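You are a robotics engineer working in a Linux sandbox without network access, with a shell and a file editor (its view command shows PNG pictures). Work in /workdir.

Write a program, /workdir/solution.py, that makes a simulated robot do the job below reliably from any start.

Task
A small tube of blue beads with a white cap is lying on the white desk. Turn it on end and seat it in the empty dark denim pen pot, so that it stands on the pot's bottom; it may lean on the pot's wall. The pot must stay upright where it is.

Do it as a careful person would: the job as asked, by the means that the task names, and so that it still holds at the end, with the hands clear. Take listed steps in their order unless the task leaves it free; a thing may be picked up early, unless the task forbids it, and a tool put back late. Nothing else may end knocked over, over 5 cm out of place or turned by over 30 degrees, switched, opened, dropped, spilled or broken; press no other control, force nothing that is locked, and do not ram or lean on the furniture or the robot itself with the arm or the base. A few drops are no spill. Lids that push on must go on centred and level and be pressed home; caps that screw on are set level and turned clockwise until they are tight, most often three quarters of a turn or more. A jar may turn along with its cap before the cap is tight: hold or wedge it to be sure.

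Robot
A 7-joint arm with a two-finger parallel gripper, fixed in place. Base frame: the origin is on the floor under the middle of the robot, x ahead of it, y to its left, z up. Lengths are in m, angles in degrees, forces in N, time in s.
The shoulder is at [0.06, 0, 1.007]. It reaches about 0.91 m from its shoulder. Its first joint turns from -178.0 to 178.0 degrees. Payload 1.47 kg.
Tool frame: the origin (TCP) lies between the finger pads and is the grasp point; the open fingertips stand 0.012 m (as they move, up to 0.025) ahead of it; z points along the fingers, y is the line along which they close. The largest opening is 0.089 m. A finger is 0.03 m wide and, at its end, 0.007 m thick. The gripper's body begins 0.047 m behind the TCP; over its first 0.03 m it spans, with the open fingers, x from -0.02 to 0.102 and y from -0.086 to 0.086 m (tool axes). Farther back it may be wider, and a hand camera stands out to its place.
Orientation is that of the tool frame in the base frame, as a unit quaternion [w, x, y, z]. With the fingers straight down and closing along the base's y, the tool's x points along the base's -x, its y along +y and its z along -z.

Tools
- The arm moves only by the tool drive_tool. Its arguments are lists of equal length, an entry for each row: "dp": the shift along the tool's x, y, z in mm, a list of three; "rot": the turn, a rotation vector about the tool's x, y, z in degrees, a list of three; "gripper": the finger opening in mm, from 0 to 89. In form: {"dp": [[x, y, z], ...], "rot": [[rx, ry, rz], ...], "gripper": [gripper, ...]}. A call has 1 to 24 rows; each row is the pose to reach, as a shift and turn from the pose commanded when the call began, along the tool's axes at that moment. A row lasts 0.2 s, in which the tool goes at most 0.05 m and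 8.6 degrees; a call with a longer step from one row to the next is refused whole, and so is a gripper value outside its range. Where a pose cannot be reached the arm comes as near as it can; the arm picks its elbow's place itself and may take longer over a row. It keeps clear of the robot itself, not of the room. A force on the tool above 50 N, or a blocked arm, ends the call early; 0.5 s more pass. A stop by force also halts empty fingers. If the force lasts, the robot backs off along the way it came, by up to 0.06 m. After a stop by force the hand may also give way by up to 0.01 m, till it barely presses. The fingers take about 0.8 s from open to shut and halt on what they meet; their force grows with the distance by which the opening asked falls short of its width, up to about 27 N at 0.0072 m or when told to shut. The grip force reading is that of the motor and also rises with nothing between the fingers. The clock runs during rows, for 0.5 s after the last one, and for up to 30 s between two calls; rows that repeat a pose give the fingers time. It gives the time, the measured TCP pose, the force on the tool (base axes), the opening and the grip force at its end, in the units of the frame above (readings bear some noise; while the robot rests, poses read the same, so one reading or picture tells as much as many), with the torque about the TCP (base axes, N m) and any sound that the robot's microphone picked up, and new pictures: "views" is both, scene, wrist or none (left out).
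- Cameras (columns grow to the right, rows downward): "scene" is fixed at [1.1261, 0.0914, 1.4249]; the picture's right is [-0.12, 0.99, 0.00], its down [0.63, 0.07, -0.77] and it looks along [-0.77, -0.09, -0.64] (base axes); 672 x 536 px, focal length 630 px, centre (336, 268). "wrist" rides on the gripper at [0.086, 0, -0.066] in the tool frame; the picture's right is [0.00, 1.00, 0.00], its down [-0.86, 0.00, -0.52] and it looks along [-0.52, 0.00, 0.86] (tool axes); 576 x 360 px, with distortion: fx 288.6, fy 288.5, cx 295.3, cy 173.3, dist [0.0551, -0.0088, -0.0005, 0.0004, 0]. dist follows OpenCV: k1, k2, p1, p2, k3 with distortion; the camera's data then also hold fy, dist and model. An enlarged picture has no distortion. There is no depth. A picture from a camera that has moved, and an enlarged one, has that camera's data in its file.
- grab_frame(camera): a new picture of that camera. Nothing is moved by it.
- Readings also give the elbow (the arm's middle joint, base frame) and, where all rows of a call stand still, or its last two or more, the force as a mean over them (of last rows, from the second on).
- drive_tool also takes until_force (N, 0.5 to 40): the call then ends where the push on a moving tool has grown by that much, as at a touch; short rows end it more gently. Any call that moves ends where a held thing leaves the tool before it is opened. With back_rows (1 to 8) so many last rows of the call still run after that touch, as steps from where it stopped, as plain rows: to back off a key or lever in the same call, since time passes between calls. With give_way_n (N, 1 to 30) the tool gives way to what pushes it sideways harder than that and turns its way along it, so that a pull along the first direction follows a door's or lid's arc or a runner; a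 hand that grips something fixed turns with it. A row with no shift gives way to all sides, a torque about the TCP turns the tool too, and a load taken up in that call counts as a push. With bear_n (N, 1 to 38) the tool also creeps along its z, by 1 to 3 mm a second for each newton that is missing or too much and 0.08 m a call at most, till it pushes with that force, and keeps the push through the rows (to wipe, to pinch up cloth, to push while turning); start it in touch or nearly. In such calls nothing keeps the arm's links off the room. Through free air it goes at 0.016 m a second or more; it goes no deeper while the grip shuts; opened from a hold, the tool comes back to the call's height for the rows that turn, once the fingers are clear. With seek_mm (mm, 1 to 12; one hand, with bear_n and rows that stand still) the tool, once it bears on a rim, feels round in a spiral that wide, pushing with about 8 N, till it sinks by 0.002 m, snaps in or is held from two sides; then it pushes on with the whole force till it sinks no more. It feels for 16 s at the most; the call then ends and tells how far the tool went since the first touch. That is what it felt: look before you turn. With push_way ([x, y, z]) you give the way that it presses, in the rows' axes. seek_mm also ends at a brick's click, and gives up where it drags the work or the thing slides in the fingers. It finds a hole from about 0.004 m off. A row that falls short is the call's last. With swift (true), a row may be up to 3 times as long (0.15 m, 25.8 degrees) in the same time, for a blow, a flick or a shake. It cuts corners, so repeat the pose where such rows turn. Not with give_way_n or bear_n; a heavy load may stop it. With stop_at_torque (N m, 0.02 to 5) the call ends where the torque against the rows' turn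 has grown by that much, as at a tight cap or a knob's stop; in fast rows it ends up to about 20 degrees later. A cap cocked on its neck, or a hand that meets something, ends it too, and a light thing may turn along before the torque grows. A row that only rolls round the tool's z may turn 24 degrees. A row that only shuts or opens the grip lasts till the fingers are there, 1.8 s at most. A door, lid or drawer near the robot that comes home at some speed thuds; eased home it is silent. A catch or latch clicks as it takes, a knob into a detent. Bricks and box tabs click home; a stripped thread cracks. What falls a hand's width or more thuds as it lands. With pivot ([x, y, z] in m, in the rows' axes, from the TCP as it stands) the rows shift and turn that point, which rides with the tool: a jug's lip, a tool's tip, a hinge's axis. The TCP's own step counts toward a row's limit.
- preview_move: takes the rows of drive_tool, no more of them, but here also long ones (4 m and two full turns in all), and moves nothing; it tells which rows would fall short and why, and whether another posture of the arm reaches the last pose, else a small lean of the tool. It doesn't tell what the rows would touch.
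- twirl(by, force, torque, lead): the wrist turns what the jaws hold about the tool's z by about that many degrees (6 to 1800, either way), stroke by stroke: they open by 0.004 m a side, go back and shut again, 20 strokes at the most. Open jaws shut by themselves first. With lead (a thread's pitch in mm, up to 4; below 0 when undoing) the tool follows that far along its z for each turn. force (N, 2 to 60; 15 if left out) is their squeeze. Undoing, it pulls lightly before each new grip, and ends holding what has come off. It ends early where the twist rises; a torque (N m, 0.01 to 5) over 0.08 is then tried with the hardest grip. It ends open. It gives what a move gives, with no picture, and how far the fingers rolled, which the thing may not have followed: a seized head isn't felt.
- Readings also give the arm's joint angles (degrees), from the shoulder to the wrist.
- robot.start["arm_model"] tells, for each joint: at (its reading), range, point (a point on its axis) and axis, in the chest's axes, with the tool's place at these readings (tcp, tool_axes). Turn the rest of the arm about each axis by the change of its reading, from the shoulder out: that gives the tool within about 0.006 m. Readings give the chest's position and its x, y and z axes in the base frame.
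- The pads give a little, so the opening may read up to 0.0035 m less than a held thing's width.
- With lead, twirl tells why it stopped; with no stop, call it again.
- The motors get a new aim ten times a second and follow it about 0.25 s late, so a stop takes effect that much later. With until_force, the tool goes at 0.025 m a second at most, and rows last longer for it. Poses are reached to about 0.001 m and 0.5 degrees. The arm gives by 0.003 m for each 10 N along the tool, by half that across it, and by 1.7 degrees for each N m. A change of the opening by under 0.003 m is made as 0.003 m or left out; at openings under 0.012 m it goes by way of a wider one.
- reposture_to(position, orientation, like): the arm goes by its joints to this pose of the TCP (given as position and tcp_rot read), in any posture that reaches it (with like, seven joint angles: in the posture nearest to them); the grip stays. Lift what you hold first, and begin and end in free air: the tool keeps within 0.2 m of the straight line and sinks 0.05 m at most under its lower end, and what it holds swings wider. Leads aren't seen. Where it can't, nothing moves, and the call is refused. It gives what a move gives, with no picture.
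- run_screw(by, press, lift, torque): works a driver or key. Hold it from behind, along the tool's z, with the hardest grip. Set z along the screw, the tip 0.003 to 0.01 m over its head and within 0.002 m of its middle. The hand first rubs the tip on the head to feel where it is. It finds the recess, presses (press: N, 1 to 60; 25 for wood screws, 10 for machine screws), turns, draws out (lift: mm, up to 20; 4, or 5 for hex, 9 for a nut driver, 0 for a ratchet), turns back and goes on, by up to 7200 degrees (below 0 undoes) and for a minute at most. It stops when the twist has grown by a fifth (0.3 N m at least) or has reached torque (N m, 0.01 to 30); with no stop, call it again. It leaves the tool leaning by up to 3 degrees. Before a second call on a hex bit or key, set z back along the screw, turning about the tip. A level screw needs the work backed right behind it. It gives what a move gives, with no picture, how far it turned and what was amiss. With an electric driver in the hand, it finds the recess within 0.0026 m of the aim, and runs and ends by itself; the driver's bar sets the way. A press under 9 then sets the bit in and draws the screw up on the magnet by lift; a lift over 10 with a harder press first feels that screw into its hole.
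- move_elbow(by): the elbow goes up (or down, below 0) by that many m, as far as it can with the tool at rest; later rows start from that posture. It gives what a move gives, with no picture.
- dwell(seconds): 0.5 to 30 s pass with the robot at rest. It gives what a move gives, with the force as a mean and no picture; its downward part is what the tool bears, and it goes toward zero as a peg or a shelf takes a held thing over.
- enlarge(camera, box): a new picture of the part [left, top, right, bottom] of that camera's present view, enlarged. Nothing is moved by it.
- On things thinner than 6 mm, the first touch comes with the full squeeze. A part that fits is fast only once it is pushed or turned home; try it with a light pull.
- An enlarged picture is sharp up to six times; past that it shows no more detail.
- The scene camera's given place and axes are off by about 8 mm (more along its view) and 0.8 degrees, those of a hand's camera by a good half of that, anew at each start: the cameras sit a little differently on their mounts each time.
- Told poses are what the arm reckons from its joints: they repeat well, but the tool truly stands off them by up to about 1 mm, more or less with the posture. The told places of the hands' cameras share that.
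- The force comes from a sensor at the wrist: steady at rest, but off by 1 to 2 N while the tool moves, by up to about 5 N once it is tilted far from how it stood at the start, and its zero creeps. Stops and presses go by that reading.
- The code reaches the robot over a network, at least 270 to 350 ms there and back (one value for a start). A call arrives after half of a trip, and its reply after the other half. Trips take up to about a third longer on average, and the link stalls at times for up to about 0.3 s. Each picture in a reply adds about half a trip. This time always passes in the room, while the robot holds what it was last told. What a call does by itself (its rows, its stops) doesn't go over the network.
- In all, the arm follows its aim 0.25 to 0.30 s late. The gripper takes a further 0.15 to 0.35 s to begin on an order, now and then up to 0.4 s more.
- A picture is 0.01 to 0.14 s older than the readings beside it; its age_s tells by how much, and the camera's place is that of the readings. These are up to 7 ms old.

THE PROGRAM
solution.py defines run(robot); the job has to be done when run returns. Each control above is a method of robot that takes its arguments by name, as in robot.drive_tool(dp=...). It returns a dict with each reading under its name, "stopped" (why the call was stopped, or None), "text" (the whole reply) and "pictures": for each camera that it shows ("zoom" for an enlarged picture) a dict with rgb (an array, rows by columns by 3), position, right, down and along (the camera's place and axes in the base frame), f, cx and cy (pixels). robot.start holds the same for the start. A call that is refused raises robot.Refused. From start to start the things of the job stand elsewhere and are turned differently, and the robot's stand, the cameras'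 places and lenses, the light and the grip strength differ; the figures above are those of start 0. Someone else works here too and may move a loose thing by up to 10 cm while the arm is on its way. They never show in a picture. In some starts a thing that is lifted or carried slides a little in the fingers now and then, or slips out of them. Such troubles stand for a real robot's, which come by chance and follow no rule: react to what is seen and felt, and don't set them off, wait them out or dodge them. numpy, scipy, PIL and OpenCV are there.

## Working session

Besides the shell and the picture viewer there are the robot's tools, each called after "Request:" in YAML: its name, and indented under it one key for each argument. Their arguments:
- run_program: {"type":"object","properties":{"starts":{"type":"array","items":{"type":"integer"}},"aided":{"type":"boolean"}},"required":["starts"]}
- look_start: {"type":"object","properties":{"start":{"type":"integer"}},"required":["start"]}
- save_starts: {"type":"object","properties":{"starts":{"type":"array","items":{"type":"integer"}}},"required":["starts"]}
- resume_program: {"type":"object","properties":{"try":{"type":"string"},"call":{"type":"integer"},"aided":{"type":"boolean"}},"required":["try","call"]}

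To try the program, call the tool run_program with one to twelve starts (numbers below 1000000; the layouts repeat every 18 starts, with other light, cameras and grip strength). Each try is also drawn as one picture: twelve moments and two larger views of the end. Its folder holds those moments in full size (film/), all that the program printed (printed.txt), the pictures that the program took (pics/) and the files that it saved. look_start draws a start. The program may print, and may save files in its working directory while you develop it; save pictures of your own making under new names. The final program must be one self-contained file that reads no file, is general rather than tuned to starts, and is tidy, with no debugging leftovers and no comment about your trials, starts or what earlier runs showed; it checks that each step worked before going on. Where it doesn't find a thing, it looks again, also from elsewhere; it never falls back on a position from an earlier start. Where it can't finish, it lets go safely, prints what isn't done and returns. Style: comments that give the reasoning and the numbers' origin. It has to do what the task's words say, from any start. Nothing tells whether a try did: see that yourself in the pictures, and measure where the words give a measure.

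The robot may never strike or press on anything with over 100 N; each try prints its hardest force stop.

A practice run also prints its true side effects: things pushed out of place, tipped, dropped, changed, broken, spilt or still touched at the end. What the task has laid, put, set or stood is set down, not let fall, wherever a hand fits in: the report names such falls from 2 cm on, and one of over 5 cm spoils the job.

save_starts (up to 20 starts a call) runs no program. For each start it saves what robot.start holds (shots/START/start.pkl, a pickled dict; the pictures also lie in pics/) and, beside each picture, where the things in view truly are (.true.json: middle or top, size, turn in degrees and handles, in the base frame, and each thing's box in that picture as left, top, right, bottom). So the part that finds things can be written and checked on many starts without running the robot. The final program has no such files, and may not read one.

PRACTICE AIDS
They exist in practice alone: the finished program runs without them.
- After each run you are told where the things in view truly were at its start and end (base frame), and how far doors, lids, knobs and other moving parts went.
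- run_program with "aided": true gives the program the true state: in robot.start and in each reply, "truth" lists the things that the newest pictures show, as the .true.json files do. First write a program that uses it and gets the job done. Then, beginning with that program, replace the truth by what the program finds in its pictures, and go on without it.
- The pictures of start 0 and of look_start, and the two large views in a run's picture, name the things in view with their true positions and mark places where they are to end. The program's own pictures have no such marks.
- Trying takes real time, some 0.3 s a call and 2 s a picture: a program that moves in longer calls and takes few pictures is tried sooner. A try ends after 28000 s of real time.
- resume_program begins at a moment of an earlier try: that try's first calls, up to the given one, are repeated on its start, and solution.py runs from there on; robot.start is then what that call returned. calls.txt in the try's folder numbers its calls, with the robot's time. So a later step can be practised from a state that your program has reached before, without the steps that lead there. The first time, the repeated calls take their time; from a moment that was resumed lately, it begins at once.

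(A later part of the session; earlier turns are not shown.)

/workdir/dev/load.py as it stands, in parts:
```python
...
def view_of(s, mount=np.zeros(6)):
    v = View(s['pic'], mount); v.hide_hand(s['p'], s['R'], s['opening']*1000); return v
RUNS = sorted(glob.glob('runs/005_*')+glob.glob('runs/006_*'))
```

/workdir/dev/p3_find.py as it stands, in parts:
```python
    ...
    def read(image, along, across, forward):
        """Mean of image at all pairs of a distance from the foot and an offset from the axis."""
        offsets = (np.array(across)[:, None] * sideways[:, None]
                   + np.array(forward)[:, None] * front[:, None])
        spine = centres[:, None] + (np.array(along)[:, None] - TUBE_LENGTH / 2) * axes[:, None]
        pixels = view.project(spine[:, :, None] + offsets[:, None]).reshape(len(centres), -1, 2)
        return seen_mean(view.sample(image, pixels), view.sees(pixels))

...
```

```bash
cd /workdir; ls; ls dev runs; cat dev/p1_geo.py
```

```text
dev
pics
runs
shots
solution.py
start0
dev:
aided.py
base.py
c1.py
c2.py
cal.pkl
handview.py
load.py
mont.py
p1_geo.py
p2_view.py
p3_find.py
res.pkl
slides.py
t1.py
t2.py
t3.py

runs:
002_start0
003_start0
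004_start0
005_start1
005_start10
005_start16
005_start2
006_start11
006_start12
006_start13
006_start14
006_start17
006_start3
006_start4
006_start5
006_start6
006_start7
006_start8
006_start9
"""Stand the tube of beads in the pen pot.

The pot is deeper than the tube is long, and the fingers go only some 48 mm into it, so
the tube can be set down on its bottom only if it hangs from the fingertips by its cap.
No grip on a lying tube gives that. So the job is done in stages, each chosen from what
the wrist camera shows:

  lying     grip it with the hand slanted by 45 degrees, swing the hand through 90 degrees
            and stand it on a free spot (if that grip is out of reach or too near the pot,
            first lay it down elsewhere with an easier grip);
  standing  take it from above by the cap and lower it to the pot's bottom;
  in pot    done.

A tube that slips, topples or is moved by someone is simply looked for and taken again.
Lengths are in m and angles in degrees, unless a name or comment says mm.
"""
import itertools
from collections import namedtuple

import cv2
import numpy as np
from scipy.ndimage import map_coordinates
from scipy.optimize import least_squares
from scipy.spatial.transform import Rotation

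UP = np.array([0.0, 0.0, 1.0])

# The robot, from its data sheet and arm model.
SHOULDER = np.array([0.06, 0.0, 1.007])
WRIST_BACK, WRIST_ASIDE = 0.247, 0.076  # the wrist joint, seen from the TCP
MAX_STRETCH = 0.640                     # upper arm and forearm come to 0.649
MAX_YAW = 152.0                         # the last joint's 175, less room for the elbow's swing
TIP = 0.0255                            # nearly shut fingertips, ahead of the TCP
CAMERA_AT = np.array([0.086, 0.0, -0.066])
CAMERA_ALONG = np.array([-0.52, 0.0, 0.854])

# The things' sizes. The desk's height is only a first guess; it is measured in the survey.
DESK_GUESS = 0.74
TUBE_LENGTH, TUBE_RADIUS, CAP_LENGTH, CAP_RADIUS = 0.082, 0.008, 0.014, 0.009
POT_RADIUS, POT_HEIGHT, POT_WALL, POT_FLOOR = 0.042, 0.125, 0.004, 0.005


# ---------------------------------------------------------------- geometry

def heading(angle):
    """Level unit vector(s) with this azimuth."""
    a = np.radians(angle)
    return np.stack([np.cos(a), np.sin(a), np.zeros_like(a)], axis=-1)


def azimuth(v):
    return np.degrees(np.arctan2(v[..., 1], v[..., 0]))


def outward(p):
    """Azimuth in which p lies from the shoulder."""
    return azimuth(p - SHOULDER)


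def wrap(angle):
    return (angle + 180.0) % 360.0 - 180.0


def unit(v):
    return v / np.maximum(np.linalg.norm(v, axis=-1, keepdims=True), 1e-9)


def apart(a, b):
    """Level distance."""
    return np.linalg.norm((a - b)[..., :2], axis=-1)


def at_height(p, z):
    return np.array([p[0], p[1], z])


def turn(axis, angle):
    return Rotation.from_rotvec(axis * np.radians(angle)).as_matrix()


def square_grid(centre, half, step):
    """Level grid of points about centre, as rows (y) by columns (x) by 3."""
    ticks = np.arange(-round(half / step), round(half / step) + 1) * step
    x, y = np.meshgrid(ticks, ticks)
    return centre + np.stack([x, y, np.zeros_like(x)], axis=-1)


def tool_frame(yaw, pitch=0.0, roll=0.0):
    """Fingers down with the camera's side toward yaw; pitch swings the fingers toward yaw
    (which raises the camera), roll leans the hand sideways."""
    ahead = heading(yaw)
    side = np.cross(ahead, UP)
    return turn(ahead, roll) @ turn(side, pitch) @ np.column_stack([ahead, side, -UP])


def swing_and_yaw(p, R):
    """Split an orientation into the fingers' swing from straight down (a rotation vector)
    and the camera side's yaw from outward, which is about what the last joint turns."""
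    axis = np.cross(-UP, R[:, 2])
    swing = unit(axis) * np.arctan2(np.linalg.norm(axis), -R[2, 2])
    ahead = Rotation.from_rotvec(-swing).as_matrix() @ R[:, 0]
    return swing, wrap(azimuth(ahead) - outward(p))


def reachable(p, R):
    """The wrist joint may lie anywhere on a circle round the tool's axis; the point of it
    nearest to the shoulder must be within the arm's length."""
    v = p - WRIST_BACK * R[:, 2] - SHOULDER
    along = v @ R[:, 2]
    stretch = np.hypot(along, np.linalg.norm(v - along * R[:, 2]) - WRIST_ASIDE)
    return stretch < MAX_STRETCH and abs(swing_and_yaw(p, R)[1]) < MAX_YAW


# The hand's shape, measured in square-on pictures of it. A part is a block between two
# cross-sections, each given as (z, x from, x to, y from, y to) in mm in the tool frame.

def finger_parts(opening):
    """The pads and the ribs behind them, at an opening in mm."""
    h = opening / 2
    return mirrored([((25.5, -16, 16, h, h + 7), (-14, -16, 16, h, h + 7)),
                     ((18, -8, 8, h + 7, h + 14), (-15, -8, 8, h + 7, h + 14))])


def link_parts(opening):
    """The linkage, which flares at 45 degrees from 15 mm behind the TCP."""
    h = opening / 2
    return mirrored([((-15, -14, 14, h, h + 16), (-30, -14, 14, h, h + 30)),
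                     ((-30, -14, 14, h, h + 30), (-39, -8, 8, h, h + 51)),
                     ((-39, -7, 7, 40, h + 51), (-70, -7, 7, 40, 53))])


BODY_PARTS = [((-46, -22, 22, -52, 52), (-150, -38, 38, -50, 50)),    # housing
              ((-80, -58, -35, -17, 17), (-118, -58, -35, -17, 17)),  # box on its back
              ((-62, 72, 100, -15, 15), (-98, 72, 108, -15, 15)),     # camera
              ((-90, 70, 85, -6, 6), (-125, 30, 45, -6, 6)),          # camera's strut
              ((-150, -45, 45, -45, 45), (-200, -45, 45, -45, 45))]   # flange


def mirrored(parts):
    return parts + [tuple((z, x0, x1, -y1, -y0) for z, x0, x1, y0, y1 in part) for part in parts]


def surface_points(parts, spacing=12.0):
    """Points (m) on the parts' faces, at most spacing mm apart."""
    def ticks(a, b):
        return np.linspace(a, b, int(abs(b - a) / spacing) + 2)

    points = []
    for first, last in parts:
        levels = np.linspace(first, last, len(ticks(first[0], last[0])))
        for k, (z, x0, x1, y0, y1) in enumerate(levels):
            points += [(x, y, z) for x in ticks(x0, x1) for y in ticks(y0, y1)
                       if k in (0, len(levels) - 1) or x in (x0, x1) or y in (y0, y1)]
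    return np.array(points) / 1000


def pot_gap(points, pot):
    """Least distance from the points to the pot, taken as a solid cylinder."""
    beside = np.maximum(apart(points, pot) - POT_RADIUS, 0)
    above = np.maximum(points[..., 2] - pot[2] - POT_HEIGHT, 0)
    return np.hypot(beside, above).min()
```

```bash
cd /workdir; cat dev/p2_view.py dev/p3_find.py
```

```text
# ---------------------------------------------------------------- pictures

def balanced(rgb):
    """The picture with its brightness and colour cast taken out: the brighter of its greyish
    pixels (desk, paper, print) are made a neutral 200."""
    pixels = rgb.reshape(-1, 3).astype(np.float32)
    low, high = pixels.min(axis=1), pixels.max(axis=1)
    greyish = pixels[low >= 0.75 * high]
    white = np.median(greyish[greyish[:, 1] >= np.percentile(greyish[:, 1], 85)], axis=0)
    white *= max(1.0, 130 / max(white[1], 1.0))  # with no white in view, don't overdo it
    return rgb.astype(np.float32) * (200 / np.maximum(white, 1.0))


def ramp(x, zero, one):
    return np.clip((x - zero) / (one - zero), 0.0, 1.0)


class View:
    """A picture with its camera. mount is the camera's shift and turn (in its own axes)
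    from where the robot says it is; hidden marks what the hand covers."""

    def __init__(self, picture, mount=np.zeros(6)):
        self.picture = picture
        self.rgb = balanced(picture["rgb"])
        self.focal = np.array([picture["f"], picture.get("fy", picture["f"])])
        self.centre = np.array([picture["cx"], picture["cy"]]) - 0.5
        self.lens = np.array(picture.get("dist", np.zeros(5)), float)
        self.hidden = np.zeros(self.rgb.shape[:2], np.float32)
        self.set_mount(mount)

        r, g, b = np.moveaxis(cv2.GaussianBlur(self.rgb, (0, 0), 0.8), -1, 0)
        low, high = np.minimum(np.minimum(r, g), b), np.maximum(np.maximum(r, g), b)
        # The tube's clear wall mirrors the red mat, so violet counts as blue. The 10 keeps
        # the pot's navy out.
        self.blue = ramp((np.minimum(b - g, b - 0.5 * r) - 10) / (b + 25), 0.05, 0.25)
        self.white = ramp(low / (high + 1), 0.55, 0.78) * ramp(low, 35, 75)
        self.light = np.log(r + 8)  # the pot is darkest in red, the mat and desk are bright in it

    def set_mount(self, mount):
        told = np.column_stack([self.picture[k] for k in ("right", "down", "along")])
        self.position = self.picture["position"] + told @ mount[:3]
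        self.axes = told @ Rotation.from_rotvec(mount[3:]).as_matrix()

    def project(self, points):
        local = (points - self.position) @ self.axes
        xy = local[..., :2] / np.maximum(local[..., 2:], 1e-3)
        x, y = xy[..., 0], xy[..., 1]
        r2 = np.minimum(x * x + y * y, 2.5)  # past the corners the lens model folds back
        k1, k2, p1, p2, k3 = self.lens
        radial = 1 + r2 * (k1 + r2 * (k2 + r2 * k3))
        bent = np.stack([x * radial + 2 * p1 * x * y + p2 * (r2 + 2 * x * x),
                         y * radial + 2 * p2 * x * y + p1 * (r2 + 2 * y * y)], axis=-1)
        return bent * self.focal + self.centre

    def on_plane(self, pixels, z):
        """Where the rays of these pixels meet the level plane at height z."""
        xy = cv2.undistortPoints(((pixels - self.centre) / self.focal).reshape(-1, 1, 2),
                                 np.eye(3), self.lens)[:, 0]
        rays = np.column_stack([xy, np.ones(len(xy))]) @ self.axes.T
        return self.position + rays * ((z - self.position[2]) / np.minimum(rays[:, 2:], -1e-3))

    def sample(self, image, pixels, outside=0.0):
        """An image of this view's size, read at the given pixels."""
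        at = [pixels[..., 1], pixels[..., 0]]
        if image.ndim == 2:
            return map_coordinates(image, at, order=1, cval=outside)
        return np.stack([self.sample(image[..., k], pixels, outside) for k in range(3)], axis=-1)

    def sees(self, pixels):
        return self.sample(self.hidden, pixels, outside=1.0) < 0.5

    def hide(self, corners, margin=5):
        """Mark the outline of these points as covered."""
        outline = cv2.convexHull(np.clip(self.project(corners), -4000, 4000).astype(np.int32))
        cv2.fillConvexPoly(self.hidden, outline, 1.0)
        cv2.polylines(self.hidden, [outline], True, 1.0, 2 * margin)

    def hide_hand(self, p, R, opening):
        # The fingers draw back as they open: by 13 mm in all, on a link of 55 mm.
        back = 55 - np.sqrt(55 ** 2 - (0.5 * opening - 9) ** 2)
        for part in finger_parts(opening) + link_parts(opening):
            corners = [(x, y, z - back) for z, x0, x1, y0, y1 in part
                       for x in (x0, x1) for y in (y0, y1)]
            self.hide(p + np.array(corners) / 1000 @ R.T)

    def plan(self, grid):
        """The picture laid flat onto a level grid, and where it has something to show."""
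        pixels = self.project(grid)
        return self.sample(self.rgb, pixels), self.sees(pixels)


def is_red(rgb):
    r, g, b = np.moveaxis(rgb, -1, 0)
    return (r > 1.7 * g) & (r > 1.5 * b) & (r > 45)


def matching_spots(a, b, grid, search):
    """Pixels of the same spots of the desk mat's print in two views. Both are laid flat
    onto the grid, where a spot looks alike in them and is off by under search cells."""
    half = 14
    (flat_a, seen_a), (flat_b, seen_b) = a.plan(grid), b.plan(grid)
    # Only the mat is sure to lie in the desk's plane; gaudy things on it are under a third red.
    on_mat = cv2.blur(is_red(flat_a).astype(np.float32), (2 * half + 1,) * 2) > 0.3
    usable = cv2.erode((seen_a & seen_b).astype(np.uint8), np.ones((2 * half + 9,) * 2),
                       borderValue=0) & on_mat
    grey_a, grey_b = (cv2.GaussianBlur(f[..., 1], (0, 0), 1.0) for f in (flat_a, flat_b))
    corners = cv2.goodFeaturesToTrack(grey_a, 200, 0.03, 10, mask=usable, blockSize=9)
    padded = np.pad(grey_b, search)
    pairs = []
    for x, y in [] if corners is None else corners[:, 0].astype(int):
        patch = grey_a[y - half:y + half + 1, x - half:x + half + 1]
        window = padded[y - half:y + half + 2 * search + 1, x - half:x + half + 2 * search + 1]
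        match = cv2.matchTemplate(window, patch, cv2.TM_CCOEFF_NORMED)
        _, best, _, (i, j) = cv2.minMaxLoc(match)
        if best > 0.8 and 0 < i < 2 * search and 0 < j < 2 * search:
            shift = [k - search + 0.5 * (m[0] - m[2]) / min(m[0] - 2 * m[1] + m[2], -1e-6)
                     for k, m in ((i, match[j, i - 1:i + 2]), (j, match[j - 1:j + 2, i]))]
            cell = grid[0, 1, 0] - grid[0, 0, 0]
            pairs.append((grid[y, x], grid[y, x] + cell * np.append(shift, 0)))
    pairs = np.reshape(pairs, (-1, 2, 3))
    return a.project(pairs[:, 0]), b.project(pairs[:, 1])


def calibrate(views, centre):
    """The wrist camera's mount and the desk's height, such that views taken with the hand
    turned different ways agree on where the print on the desk is. None if too little matches."""
    # Unknowns and their scatter: the mount (some 4 mm, more along the view, and 0.45 degrees),
    # the desk's height, and each view's own offset, as the arm is up to 1 mm off its told pose.
    mount_spread = [0.003, 0.003, 0.007] + [np.radians(0.4)] * 3
    own_spread = [0.0004] * 3 + [np.radians(0.05)] * 3
    spread = np.array(mount_spread + [0.02] + own_spread * len(views))
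    found = np.zeros(len(spread))

    def gaps(x):
        for view, own in zip(views, x[7:].reshape(-1, 6)):
            view.set_mount(x[:6] + own)
        return np.vstack([b.project(a.on_plane(pa, centre[2] + x[6])) - pb for a, b, pa, pb in pairs])

    for search in (28, 6):
        grid = square_grid(centre + found[6] * UP, 0.25, 0.001)
        pairs = [(a, b, *matching_spots(a, b, grid, search))
                 for a, b in itertools.combinations(views, 2)]
        pairs = [pair for pair in pairs if len(pair[2]) >= 8]
        if len(pairs) < len(views) - 1:
            return None
        for tolerance in (8.0, 2.0, 0.7):  # px; false matches lose their weight step by step
            weight = 1 / (1 + (gaps(found) ** 2).sum(axis=1, keepdims=True) / tolerance ** 2)
            found = least_squares(lambda x: np.append(2 * weight * gaps(x), x / spread),
                                  found, x_scale=spread, max_nfev=5).x
        if np.median(np.abs(gaps(found))) > 1.0:
            return None
    return found[:6], centre[2] + found[6]


# ---------------------------------------------------------------- finding the things

Tube = namedtuple("Tube", "centre axis score")  # axis points from the foot to the cap


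def climb(score, start, steps, rounds):
    """Grid search about start, with the steps halved in each round. Gives (best, its score)."""
    offsets = np.array(list(itertools.product((0, -1, 1, -2, 2), repeat=len(start))))
    best = np.array(start, float)
    for k in range(rounds):
        trials = best + offsets * np.array(steps) / 2 ** k
        scores = score(trials)
        best = trials[np.argmax(scores)]
    return best, scores.max()


def seen_mean(values, seen):
    """Mean over the samples in view (last axis); it fades where under 60 % of them are."""
    return (values * seen).sum(axis=-1) / np.maximum(seen.sum(axis=-1), 0.6 * seen.shape[-1])


def pot_score(view, feet, reach):
    """0 to 1: how well the outlines of pots standing at feet run along an edge that is dark
    inside and brighter outside. The two sides are read reach px from the outline."""
    to_camera = view.position - feet
    facing = azimuth(to_camera)[:, None]
    graze = np.degrees(np.arccos(POT_RADIUS / np.maximum(apart(view.position, feet), POT_RADIUS)))[:, None]
    # The outline: the rim's far arc, down one side, the base's near arc, up the other side.
    rim, side, base = np.linspace(0, 1, 24), np.linspace(0, 1, 9)[1:-1], np.linspace(0, 1, 10)
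    angle = facing + np.hstack([graze + (360 - 2 * graze) * rim, -graze + 0 * side,
                                graze * (2 * base - 1), graze + 0 * side])
    height = POT_HEIGHT * np.concatenate([1 + 0 * rim, 1 - side, 0 * base, side])
    # 0.5 mm off the radius: the pot has 16 flats.
    outline = view.project(feet[:, None] + (POT_RADIUS - 0.0005) * heading(angle) + height[:, None] * UP)
    run = np.roll(outline, -1, axis=1) - np.roll(outline, 1, axis=1)
    middle = outline.mean(axis=1, keepdims=True)
    normal = unit(run[..., ::-1] * [1, -1])
    normal *= np.sign((normal * (outline - middle)).sum(axis=-1, keepdims=True))
    inner, outer = outline - reach * normal, outline + reach * normal
    dark, bright = view.sample(view.light, inner), view.sample(view.light, outer)
    edge = np.tanh(np.maximum(bright - dark, 0) / 0.8) * ramp(dark, np.log(110), np.log(60))
    # Weigh by length: seen from above, the sides and the base's arc shrink to nothing.
    length = np.linalg.norm(run, axis=-1)
    seen = view.sees(inner) * view.sees(outer) * length / length.mean(axis=1, keepdims=True)
    core = (outline + middle) / 2
    filled = seen_mean(ramp(view.sample(view.light, core), np.log(110), np.log(60)), view.sees(core))
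    return seen_mean(edge, seen) * filled


def find_pot(view, near, within):
    """The middle of the pot's base, looked for about near at its height; None if not seen."""
    step = 0.006
    feet = square_grid(near, within, step).reshape(-1, 3)
    waist = view.project(feet + 0.6 * POT_HEIGHT * UP)
    feet = feet[view.sample(view.light, waist, outside=np.inf) < np.log(80)]
    if len(feet) == 0:
        return None, 0
    px_per_m = view.focal[0] / np.linalg.norm(feet + POT_HEIGHT * UP - view.position, axis=1)
    k = np.argmax(pot_score(view, feet, 0.8 * step * px_per_m[:, None, None]))
    foot = feet[k]
    for reach in (0.004, 0.002, 0.001):
        def score(xy):
            trials = np.column_stack([xy, np.full(len(xy), near[2])])
            return pot_score(view, trials, max(reach * px_per_m[k], 2.0))
        xy, best = climb(score, foot[:2], [reach / 2] * 2, 2)
        foot = at_height(xy, near[2])
    return foot, best


def tube_score(view, centres, axes):
    """0 to 1: how well tubes at these poses show as a blue bar, with no blue beside or
    beyond it, and white at the cap's end."""
    centres, axes = np.broadcast_arrays(centres, axes)
    sideways = unit(np.cross(axes, view.position - centres))
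    front = np.cross(sideways, axes)

    def read(image, along, across, forward):
        """Mean of image at all pairs of a distance from the foot and an offset from the axis."""
        offsets = (np.array(across)[:, None] * sideways[:, None]
                   + np.array(forward)[:, None] * front[:, None])
        spine = centres[:, None] + (np.array(along)[:, None] - TUBE_LENGTH / 2) * axes[:, None]
        pixels = view.project(spine[:, :, None] + offsets[:, None]).reshape(len(centres), -1, 2)
        return seen_mean(view.sample(image, pixels), view.sees(pixels))

    neck = TUBE_LENGTH - CAP_LENGTH
    round_front = np.radians([-50, -20, 20, 50])
    across, forward = np.sin(round_front), np.cos(round_front)
    cap = np.linspace(neck + 0.002, TUBE_LENGTH - 0.002, 4)
    body = read(view.blue, np.linspace(0.003, neck - 0.003, 12), TUBE_RADIUS * across, TUBE_RADIUS * forward)
    beside = read(view.blue, np.linspace(0.004, neck - 0.004, 8), [-0.013, -0.010, 0.010, 0.013], [0] * 4)
    beyond = read(view.blue, [-0.008, -0.005, -0.002], [-0.003, 0.003], [TUBE_RADIUS] * 2)
    white = read(view.white, cap, CAP_RADIUS * across, CAP_RADIUS * forward)
    rim = read(view.white, cap, [-0.011, 0.011], [0] * 2)
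    return body * (1 - beside) ** 2 * (1 - 0.3 * beyond) * (0.2 + 0.8 * white) * (1 - 0.15 * rim)


def blue_places(view, near, within, z):
    """Places on a 4 mm grid at height z that show blue."""
    places = square_grid(at_height(near, z), within, 0.004).reshape(-1, 3)
    return places[view.sample(view.blue, view.project(places)) > 0.5]


def find_lying(view, near, within, support):
    """The best fit of a tube that lies on a surface at the height support."""
    z = support + CAP_RADIUS
    places = blue_places(view, near, within, z)
    if len(places) == 0:
        return Tube(near, UP, 0.0)

    def score(x):
        return tube_score(view, np.column_stack([x[:, :2], np.full(len(x), z)]), heading(x[:, 2]))

    trials = np.array([(x, y, yaw) for x, y, _ in places for yaw in range(0, 360, 12)])
    seeds = trials[np.argsort(-score(trials))[:3]]
    (x, y, yaw), best = max((climb(score, seed, [0.002, 0.002, 4.0], 3) for seed in seeds),
                            key=lambda fit: fit[1])
    return Tube(np.array([x, y, z]), heading(yaw), best)


def find_standing(view, near, within, support):
    """The best fit of a tube that stands on a surface at the height support."""
    z = support + TUBE_LENGTH / 2
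    places = blue_places(view, near, within, z - 0.01)[:, :2]
    if len(places) == 0:
        return Tube(near, UP, 0.0)

    def score(xy):
        return tube_score(view, np.column_stack([xy, np.full(len(xy), z)]), UP)

    xy, best = climb(score, places[np.argmax(score(places))], [0.002, 0.002], 3)
    return Tube(at_height(xy, z), UP, best)
```

```bash
cd /workdir; cat dev/aided.py; cat dev/load.py dev/c2.py dev/mont.py
```

```text
import itertools, pickle
import cv2
import numpy as np
from scipy.spatial.transform import Rotation

LOG = open('log.txt', 'w')
_print = print
def print(*a): _print(*a, file=LOG, flush=True)
UP = np.array([0.0, 0.0, 1.0])
SHOULDER = np.array([0.06, 0.0, 1.007])
DESK = 0.742
TUBE_LEN, TUBE_R = 0.082, 0.008
POT_R, POT_H, POT_FLOOR = 0.042, 0.125, 0.005
TIP = 0.0255
CAM_POS = np.array([0.086, 0.0, -0.066])
CAM_ALONG = np.array([-0.5185, 0.0, 0.8551])
SLANT = 45.0

def heading(deg):
    a = np.radians(deg)
    return np.stack([np.cos(a), np.sin(a), 0 * a], axis=-1)
def azimuth(v): return np.degrees(np.arctan2(v[1], v[0]))
def wrap(deg): return (deg + 180.0) % 360.0 - 180.0
def outward(p): return azimuth(np.asarray(p) - SHOULDER)
def turn(axis, deg): return Rotation.from_rotvec(np.asarray(axis) * np.radians(deg)).as_matrix()
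def at_height(p, z): return np.array([p[0], p[1], z])
def tool_frame(yaw, pitch=0.0, roll=0.0):
    h = heading(yaw)
    side = np.cross(h, UP)
    return turn(h, roll) @ turn(side, pitch) @ np.column_stack([h, side, -UP])
def swing_and_yaw(p, R):
    axis = np.cross(-UP, R[:, 2]); n = np.linalg.norm(axis)
    swing = axis / max(n, 1e-9) * np.arctan2(n, -R[2, 2])
    x = Rotation.from_rotvec(-swing).apply(R[:, 0].copy())
    return swing, wrap(azimuth(x) - outward(p))
def stretch(p, R):
    v = p - 0.247 * R[:, 2] - SHOULDER
    along = v @ R[:, 2]
    return np.hypot(along, np.linalg.norm(v - along * R[:, 2]) - 0.076)
def reachable(p, R):
    return stretch(p, R) < 0.640 and abs(swing_and_yaw(p, R)[1]) < 152

def frustum(a, b, step=0.012):
    (z0, *r0), (z1, *r1) = a, b
    out = []
    for t in np.linspace(0, 1, int(abs(z1 - z0) / 1000 / step) + 2):
        x0, x1, y0, y1 = (1 - t) * np.array(r0) + t * np.array(r1)
        xs = np.linspace(x0, x1, int((x1 - x0) / 1000 / step) + 2); ys = np.linspace(y0, y1, int((y1 - y0) / 1000 / step) + 2)
        out += [(x, y, z0 + t * (z1 - z0)) for x in xs for y in ys if t in (0, 1) or x in (x0, x1) or y in (y0, y1)]
    return np.array(out) / 1000
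def finger_points(o):
    h = o / 2
    one = np.vstack([frustum((25.5, -16, 16, h, h + 7), (-14, -16, 16, h, h + 7)), frustum((18, -8, 8, h + 7, h + 14), (-15, -8, 8, h + 7, h + 14))])
    return np.vstack([one, one * [1, -1, 1]])
def body_points(o):
    h = o / 2
    k = np.vstack([frustum((-15, -14, 14, h, h + 16), (-30, -10, 10, h, h + 30)), frustum((-30, -8, 8, h + 20, h + 30), (-39, -7, 7, h + 20, h + 51)), frustum((-39, -7, 7, 40, h + 51), (-70, -7, 7, 40, 53))])
    return np.vstack([k, k * [1, -1, 1], frustum((-46, -22, 22, -52, 52), (-150, -38, 38, -50, 50)), frustum((-80, -58, -35, -17, 17), (-118, -58, -35, -17, 17)),
        frustum((-62, 72, 100, -15, 15), (-98, 72, 108, -15, 15)), frustum((-90, 70, 85, -6, 6), (-125, 30, 45, -6, 6)),
        frustum((-150, -45, 45, -45, 45), (-200, -45, 45, -45, 45), 0.02)])
def pot_gap(P, pot):
    side = np.hypot(P[:, 0] - pot[0], P[:, 1] - pot[1]) - POT_R
    over = P[:, 2] - pot[2] - POT_H
    return np.hypot(np.maximum(side, 0), np.maximum(over, 0)).min()

class Arm:
    def __init__(self, robot):
        self.robot, self.reading, self.grip = robot, robot.start, 89
        self.log = []
    p = property(lambda s: np.array(s.reading['position']))
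    R = property(lambda s: Rotation.from_quat(np.roll(s.reading['tcp_rot'], -1)).as_matrix())
    def path(self, p, R, step):
        p0 = self.p
        (s0, y0), (s1, y1) = swing_and_yaw(p0, self.R), swing_and_yaw(p, R)
        if abs(y0) > 150:
            j7 = self.reading['joint angles'][6]
            y0 = -j7 + wrap(y0 + j7)
        if abs(wrap(y1 - y0)) < 15: y1 = y0 + wrap(y1 - y0)
        a0 = outward(p0); a1 = a0 + wrap(outward(p) - a0)
        dyaw = y1 + a1 - y0 - a0
        n = int(max(1, np.ceil(np.linalg.norm(p - p0) / step), np.ceil(np.hypot(dyaw, np.degrees(np.linalg.norm(s1 - s0))) / 7.0)))
        return [(p0 + t * (p - p0), Rotation.from_rotvec(s0 + t * (s1 - s0)).as_matrix() @ tool_frame(y0 + a0 + t * dyaw)) for t in np.arange(1, n + 1) / n]
    def drive(self, poses, look=False, **kw):
        p0, R0 = self.p, self.R
        for i in range(0, len(poses), 20):
            ch = poses[i:i + 20]
            if look and i + 20 >= len(poses): kw['views'] = 'wrist'
            self.reading = self.robot.drive_tool(dp=[(1000 * R0.T @ (p - p0)).tolist() for p, _ in ch],
                rot=[Rotation.from_matrix(R0.T @ R).as_rotvec(degrees=True).tolist() for _, R in ch], gripper=[self.grip] * len(ch), **kw)
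            if self.reading['stopped']:
                if 'until_force' not in kw: print('STOP', self.reading['stopped'])
                break
            p0, R0 = ch[-1]
        return self.reading['stopped']
    def go(self, p, R=None, step=0.035, look=False, **kw):
        R = self.R if R is None else R
        poses = self.path(p, R, step)
        s = self.drive(poses + poses[-1:] * (2 if look else 1), look, **kw)
        e = np.linalg.norm(self.p - p); ea = np.degrees(Rotation.from_matrix(R.T @ self.R).magnitude())
        if (e > 0.003 or ea > 1.5) and not s: print('MISS %.4f %.1f' % (e, ea), np.round(p, 3), self.reading['joint angles'], self.reading['text'][-200:])
        return s
    def squeeze(self, mm, look=False):
        self.grip = mm
        self.drive([(self.p, self.R)], look)
    def touch(self, depth):
        p, R = self.p, self.R
        return self.drive([(p - 0.001 * k * UP, R) for k in range(1, int(round(depth * 1000)) + 1)], until_force=2.5)

def tube_truth(r):
    for t in r.get('truth') or []:
        if t['name'].startswith('tube'):
            el = np.radians(t['tilt'])
            return np.array(t['centre']), t['yaw'], t['tilt']
def pot_truth(r):
    for t in r.get('truth') or []:
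        if t['name'].startswith('denim'): return at_height(t['centre'], DESK)

class Job:
    def __init__(self, robot):
        self.robot, self.arm = robot, Arm(robot)
        self.tube, self.pot = tube_truth(robot.start), pot_truth(robot.start)
        self.things = {}
        self.shots = []
        self.note('start', robot.start)
    def note(self, tag, r=None):
        r = r or self.arm.reading
        for t in r.get('truth') or []: self.things[t['name']] = t
        t, p = tube_truth(r), pot_truth(r)
        if p is not None:
            if np.linalg.norm(p - self.pot) > 0.003: print('  POT MOVED', tag, np.round(p - self.pot, 3))
            self.pot = p
        if t is not None: self.tube = t
        a = self.arm
        print('%-9s t=%.1f open %.1f tube %s in hand %s' % (tag, a.reading['clock'], a.reading['opening'] * 1000, t and (t[0].tolist(), t[1], t[2]), t and np.round(1000 * a.R.T @ (t[0] - a.p)).astype(int).tolist()))
        if 'wrist' in r['pictures']:
            self.shots.append(dict(tag=tag, pic=r['pictures']['wrist'], p=a.p, R=a.R, opening=a.reading['opening'], tube=t, pot=p, clock=a.reading['clock']))
    def free(self, P):
        m = self.things['desk mat']
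        def box(t, P):
            d = (P - t['centre']) @ turn(UP, t['yaw'])
            return np.abs(d[..., :2]) - np.array(t['size'][:2]) / 2
        f = -box(m, P).max(-1)
        for n in ('laptop', 'mouse'):
            if n in self.things: f = np.minimum(f, np.linalg.norm(np.maximum(box(self.things[n], P), 0), axis=-1))
        d = (P - m['centre']) @ turn(UP, m['yaw'])
        return np.minimum(f, np.maximum(d[..., 0] + 0.19, 0))
    def travel(self, p, R, hang=0.03, look=True):
        a = self.arm
        z = DESK + POT_H + 0.02 + hang
        if a.p[2] < z - 0.005: a.go(at_height(a.p, z))
        a.go(at_height(p, max(z, p[2])), R, look=look)
    def survey(self):
        T = at_height((self.tube[0] + self.pot) / 2, DESK)
        o = outward(T); side = -np.sign(self.arm.reading['joint angles'][6])
        self.arm.grip = 89
        for rel, pitch, lean in ((100 * side, 25, 20), (0, 40, 0), (-100 * side, 25, 20)):
            R = turn(np.cross(heading(o), UP), lean) @ tool_frame(o + rel, pitch)
            p = T - R @ (CAM_POS + 0.33 * CAM_ALONG)
            self.travel(p, R); self.note('survey')
    def grasp_pose(self, c, yaw, flip, pitch, roll, s, o):
        R = tool_frame(yaw + (0 if flip else 180), pitch, roll)
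        low = (finger_points(o) @ R.T)[:, 2].min()
        edge = R @ np.array([-0.014 * np.sign(pitch), 0, TIP - 0.006])
        g = c + heading(yaw) * (s - TUBE_LEN / 2)
        return at_height(g - edge, DESK - low), R
    def gap(self, p, R, pts):
        return pot_gap(p + pts @ R.T, self.pot)
    def plan_pick(self, c, yaw, direct_only=False):
        o = 34
        F, B = finger_points(o), body_points(o)
        H = np.vstack([F, B])
        best = None
        opts = [(0, SLANT, r, s) for r in (0, 7, -7) for s in (0.055, 0.062, 0.048)]
        nd = len(opts)
        if not direct_only: opts += list(itertools.product((0, 1), (0, 15, -15, 30, 45), (0, 10, -10, 20, -20), (0.041, 0.026, 0.056)))
        for k, (flip, pitch, roll, s) in enumerate(opts):
            cost = (k >= nd) + 0.02 * abs(roll) + 0.004 * abs(pitch) * (k >= nd) + 3 * abs(s - (0.055 if k < nd else 0.041))
            if best and cost > best[0]: continue
            p, R = self.grasp_pose(c, yaw, flip, pitch, roll, s, o)
            if not (reachable(p, R) and reachable(at_height(p, DESK + POT_H + 0.05), R)): continue
            if (p + B @ R.T)[:, 2].min() < DESK + 0.03: continue
            gap = self.gap(p, R, H)
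            if gap < 0.006: continue
            cost += 60 * max(0, 0.02 - gap)
            if best is None or cost < best[0]: best = (cost, k < nd, p, R, (flip, pitch, roll, s, round(gap, 3)))
        return best
    def places(self):
        g = np.arange(-0.25, 0.251, 0.01)
        P = self.pot + np.stack(np.meshgrid(g, g, [0]), -1).reshape(-1, 3)
        free, d = self.free(P), np.linalg.norm(P - self.pot, axis=1)
        r = np.linalg.norm((P - SHOULDER)[:, :2], axis=1)
        cost = 20 * np.maximum(0.06 - free, 0) + 2 * np.abs(d - 0.13) + 10 * np.maximum(r - 0.66, 0)
        ok = (free > 0.02) & (d > 0.09)
        order = np.argsort(cost[ok])
        return P[ok][order], cost[ok][order]
    def plan_stand(self, foot):
        H = np.vstack([finger_points(40), body_points(40)])
        best = None
        for S, c0 in zip(*self.places()):
            if best and c0 > best[0]: break
            for rel in (135, -135, 120, -120, 148, -148, 100, -100):
                yaw = outward(S) + rel
                R = tool_frame(yaw, SLANT - 90); p = S - R @ foot
                R2 = tool_frame(yaw + 180); p2 = S + (TUBE_LEN + TIP - 0.009) * UP
                if not (reachable(p, R) and reachable(p + 0.15 * UP, R) and reachable(p2 + 0.14 * UP, R2)): continue
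                gap = min(self.gap(p, R, H), self.gap(p2, R2, H))
                if gap < 0.01: continue
                cost = c0 + 30 * max(0, 0.03 - gap) + 0.003 * abs(abs(rel) - 135) + 0.001 * abs(rel - swing_and_yaw(self.arm.p, self.arm.R)[1])
                if best is None or cost < best[0]: best = (cost, p, R, S, rel, gap)
        return best
    def plan_lay(self, mid, flip, pitch):
        H = np.vstack([finger_points(34), body_points(34)])
        best = None
        for S, c0 in zip(*self.places()):
            if best and c0 > best[0]: break
            for rel in (90, -90, 120, -120, 150, -150, 180):
                yaw = outward(S) + rel
                R = tool_frame(yaw + (0 if flip else 180), pitch); p = S + 0.009 * UP - R @ mid
                if not (reachable(p, R) and reachable(p + 0.15 * UP, R)): continue
                if self.free(S + np.outer([-0.041, 0.041], heading(yaw))).min() < 0.015: continue
                gap = self.gap(p, R, H)
                nxt = self.plan_pick(S, yaw, True)
                if gap < 0.012 or not nxt: continue
                cost = c0 + nxt[0] + 30 * max(0, 0.03 - gap) + 0.001 * abs(wrap(azimuth(R[:, 0]) - outward(S)) - swing_and_yaw(self.arm.p, self.arm.R)[1])
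                if best is None or cost < best[0]: best = (cost, p, R, S, rel, gap)
        return best
    def lying(self):
        a = self.arm
        c, yaw = self.tube[0], self.tube[1] + 90
        plan = self.plan_pick(c, yaw)
        if not plan: print('NO PLAN'); return False
        _, direct, p, R, info = plan
        print('pick', direct, info)
        a.grip = 34
        self.travel(p, R); self.note('hover')
        if np.linalg.norm(self.tube[0] - c) > 0.003 or self.gap(p, R, body_points(34)) < 0.005: return True
        a.go(p + 0.012 * UP, R, look=True); self.note('low')
        if np.linalg.norm(self.tube[0] - c) > 0.003: return True
        a.touch(0.02); print('touch err %.4f' % (a.p[2] - p[2]))
        a.go(a.p + 0.001 * UP, R)
        a.squeeze(0, True); self.note('closed')
        if a.reading['opening'] < 0.01: return True
        mid = a.R.T @ (c - a.p); mid[1] = 0; axis = a.R.T @ heading(yaw); axis[1] = 0
        a.go(at_height(a.p, DESK + POT_H + (0.085 if direct else 0.05)), R, look=True); self.note('lifted')
        if a.reading['opening'] < 0.01: return True
        plan = self.plan_stand(mid - axis * TUBE_LEN / 2) if direct else self.plan_lay(mid, info[0], info[1])
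        if not plan: print('NO PLACE'); return False
        _, p, R, S, rel, gap = plan
        print('put', np.round(S, 3), rel, round(gap, 3))
        self.travel(p, R, 0.065 if direct else 0.03); self.note('over')
        if a.reading['opening'] < 0.01: return True
        a.go(p + 0.012 * UP, R, look=True); self.note('down')
        if a.reading['opening'] < 0.01: return True
        s = a.touch(0.02); print('put err %.4f' % (a.p[2] - p[2]), bool(s))
        a.squeeze(40 if direct else 34, True); self.note('released')
        self.stand_yaw = azimuth(R[:, 0])
        if direct:
            a.go(a.p - 0.04 * a.R[:, 2], look=True); self.note('backed')
        return True
    def standing(self):
        a = self.arm
        c = self.tube[0]
        R = tool_frame(self.stand_yaw + 180); p = at_height(c, DESK + TUBE_LEN + TIP - 0.009)
        a.grip = 40
        self.travel(p, R); self.note('hover2')
        if np.linalg.norm(self.tube[0] - c) > 0.003: return True
        a.go(p + 0.025 * UP, R, look=True); self.note('low2')
        if np.linalg.norm(self.tube[0] - c) > 0.003: return True
        a.go(p, R, step=0.01)
        a.squeeze(0, True); self.note('closed2')
        w = a.reading['opening']
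        if w < 0.01: return True
        foot = np.array([0, 0, a.p[2] - DESK])
        a.go(a.p + 0.14 * UP, R, look=True); self.note('lifted2')
        if a.reading['opening'] < 0.01: return True
        def pose(h):
            for lean in range(0, 25):
                R = tool_frame(outward(self.pot), lean); p = self.pot + h * UP - R @ foot
                if reachable(p, R): return p, R
        for _ in range(3):
            pot = self.pot
            a.go(*pose(0.14), look=True); self.note('overpot')
            if a.reading['opening'] < 0.01: return True
            if np.linalg.norm(pot - self.pot) < 0.003: break
        a.go(*pose(0.07), look=True, step=0.02); self.note('inpot')
        a.go(*pose(0.018), look=True, step=0.02); self.note('deep')
        s = a.touch(0.018); print('seat TCP below rim %.4f' % (DESK + POT_H - a.p[2]), bool(s), a.reading['wrist_force'])
        a.squeeze(a.reading['opening'] * 1000 + 6, True); self.note('letgo')
        a.go(a.p + 0.07 * UP, step=0.015, look=True); self.note('out')
        R = tool_frame(outward(self.pot), 31)
        a.grip = 89
        self.travel(self.pot - R @ (CAM_POS + 0.30 * CAM_ALONG), R); self.note('end')
        return True

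def run(robot):
    job = Job(robot)
    try:
        job.survey()
        for _ in range(8):
            job.note('loop', robot.grab_frame(camera='scene'))
            c, yaw, tilt = job.tube
            if np.linalg.norm((c - job.pot)[:2]) < 0.04: print('IN POT', tilt); break
            if not (job.standing() if abs(tilt - 90) < 10 else job.lying()): break
    finally:
        pickle.dump(job.shots, open('shots.pkl', 'wb'))
import pickle, glob, time, sys
exec(open('dev/p1_geo.py').read()); exec(open("dev/p2_view.py").read()); exec(open("dev/p3_find.py").read())
def view_of(s, mount=np.zeros(6)):
    v = View(s['pic'], mount); v.hide_hand(s['p'], s['R'], s['opening']*1000); return v
RUNS = sorted(glob.glob('runs/005_*')+glob.glob('runs/006_*'))
exec(open('dev/load.py').read())
import collections
np.set_printoptions(suppress=True, linewidth=200)
cal=pickle.load(open('dev/cal.pkl','rb'))
P=collections.defaultdict(list); T=collections.defaultdict(list)
for d in RUNS:
    if 'start17' in d: continue
    S=pickle.load(open(d+'/shots.pkl','rb'))
    m,z=cal[d]; pot=None
    for k,s in enumerate(S):
        if s['pot'] is not None: pot=s['pot']
        v=view_of(s,m); t0=time.time()
        f,sc=find_pot(v,at_height(pot+[0.02,-0.03,0],z),0.15)
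        e=(f-pot)[:2]*1000 if f is not None else np.array([999,999])
        P[s['tag']].append((np.hypot(*e),sc,abs(e@s['R'][:2,1]),time.time()-t0,d[9:],k))
        if s['tube'] is None or s['tag'] not in('start','survey','hover','low','released','backed','hover2','low2'): continue
        c,yaw,tilt=s['tube']; standing=c[2]>0.77; t0=time.time()
        a=find_lying(v,c+[0.02,0.02,0],0.2,z); b=find_standing(v,c+[0.02,0.02,0],0.2,z)
        g,o=(b,a) if standing else (a,b)
        T[s['tag']+('S' if standing else 'L')].append((1000*apart(g.centre,c),0 if standing else abs(wrap(azimuth(g.axis)-yaw-90)),g.score,o.score,time.time()-t0,d[9:],k))
for tag,r in P.items():
    a=np.array([x[:4] for x in r]); good=a[:,0]<5
    print('pot %-9s n=%d good=%d err med %.1f max %.1f y max %.1f score good min %.2f med %.2f | bad max %.2f t %.2f'%(tag,len(a),good.sum(),np.median(a[good,0]) if good.any() else -1,a[good,0].max(initial=0),a[good,2].max(initial=0),a[good,1].min(initial=1),np.median(a[good,1]) if good.any() else -1,a[~good,1].max(initial=0),a[:,3].mean()))
for tag,r in T.items():
    a=np.array([x[:5] for x in r]); good=(a[:,0]<8)&(a[:,1]<10)
    print('tube %-9s n=%d good=%d err med %.1f max %.1f yaw max %.1f score good min %.2f med %.2f | bad max %.2f other max %.2f t %.2f'%(tag,len(a),good.sum(),np.median(a[good,0]),a[good,0].max(initial=0),a[good,1].max(initial=0),a[good,2].min(initial=1),np.median(a[good,2]),a[~good,2].max(initial=0),a[:,3].max(),a[:,4].mean()),[x[5:] for x,g in zip(r,good) if not g][:5])
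pickle.dump((dict(P),dict(T)),open('dev/res.pkl','wb'))
import sys, cv2, numpy as np
# usage: mont.py out cols gamma files...
out, cols, gamma = sys.argv[1], int(sys.argv[2]), float(sys.argv[3])
ims = [cv2.imread(f) for f in sys.argv[4:]]
h = max(i.shape[0] for i in ims); w = max(i.shape[1] for i in ims)
cells = []
for f, i in zip(sys.argv[4:], ims):
    c = np.zeros((h, w, 3), np.uint8); c[:i.shape[0], :i.shape[1]] = (255 * (i / 255.) ** gamma).astype(np.uint8)
    cv2.putText(c, f.split('/')[-1], (3, 14), 0, 0.45, (0, 255, 255), 1)
    cells.append(c)
while len(cells) % cols: cells.append(np.zeros((h, w, 3), np.uint8))
cv2.imwrite(out, np.vstack([np.hstack(cells[k:k + cols]) for k in range(0, len(cells), cols)]))
```

```bash
cd /workdir; cat > dev/v1.py <<'EOF'
exec(open('dev/load.py').read())
cal=pickle.load(open('dev/cal.pkl','rb'))
tags=sys.argv[1].split(','); runs=sys.argv[2].split(',')
cells=[]
for d in RUNS:
    if d.split('start')[-1] not in runs: continue
    S=pickle.load(open(d+'/shots.pkl','rb')); m,z=cal[d]
    seen=set()
    for k,s in enumerate(S):
        if s['tag'] in tags and s['tag'] not in seen:
            seen.add(s['tag'])
            v=view_of(s,m)
            im=np.clip(v.rgb,0,255).astype(np.uint8)[...,::-1].copy()
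            cv2.putText(im,'%s %d %s'%(d[9:],k,s['tag']),(3,14),0,0.5,(0,255,255),1)
            cells.append(im)
cols=len(tags)
while len(cells)%cols: cells.append(cells[0]*0)
cv2.imwrite('pics/v1.png',np.vstack([np.hstack(cells[k:k+cols]) for k in range(0,len(cells),cols)]))
EOF
python3 dev/v1.py backed,hover2,low2 1,4,8
```

```text
(no output)
```

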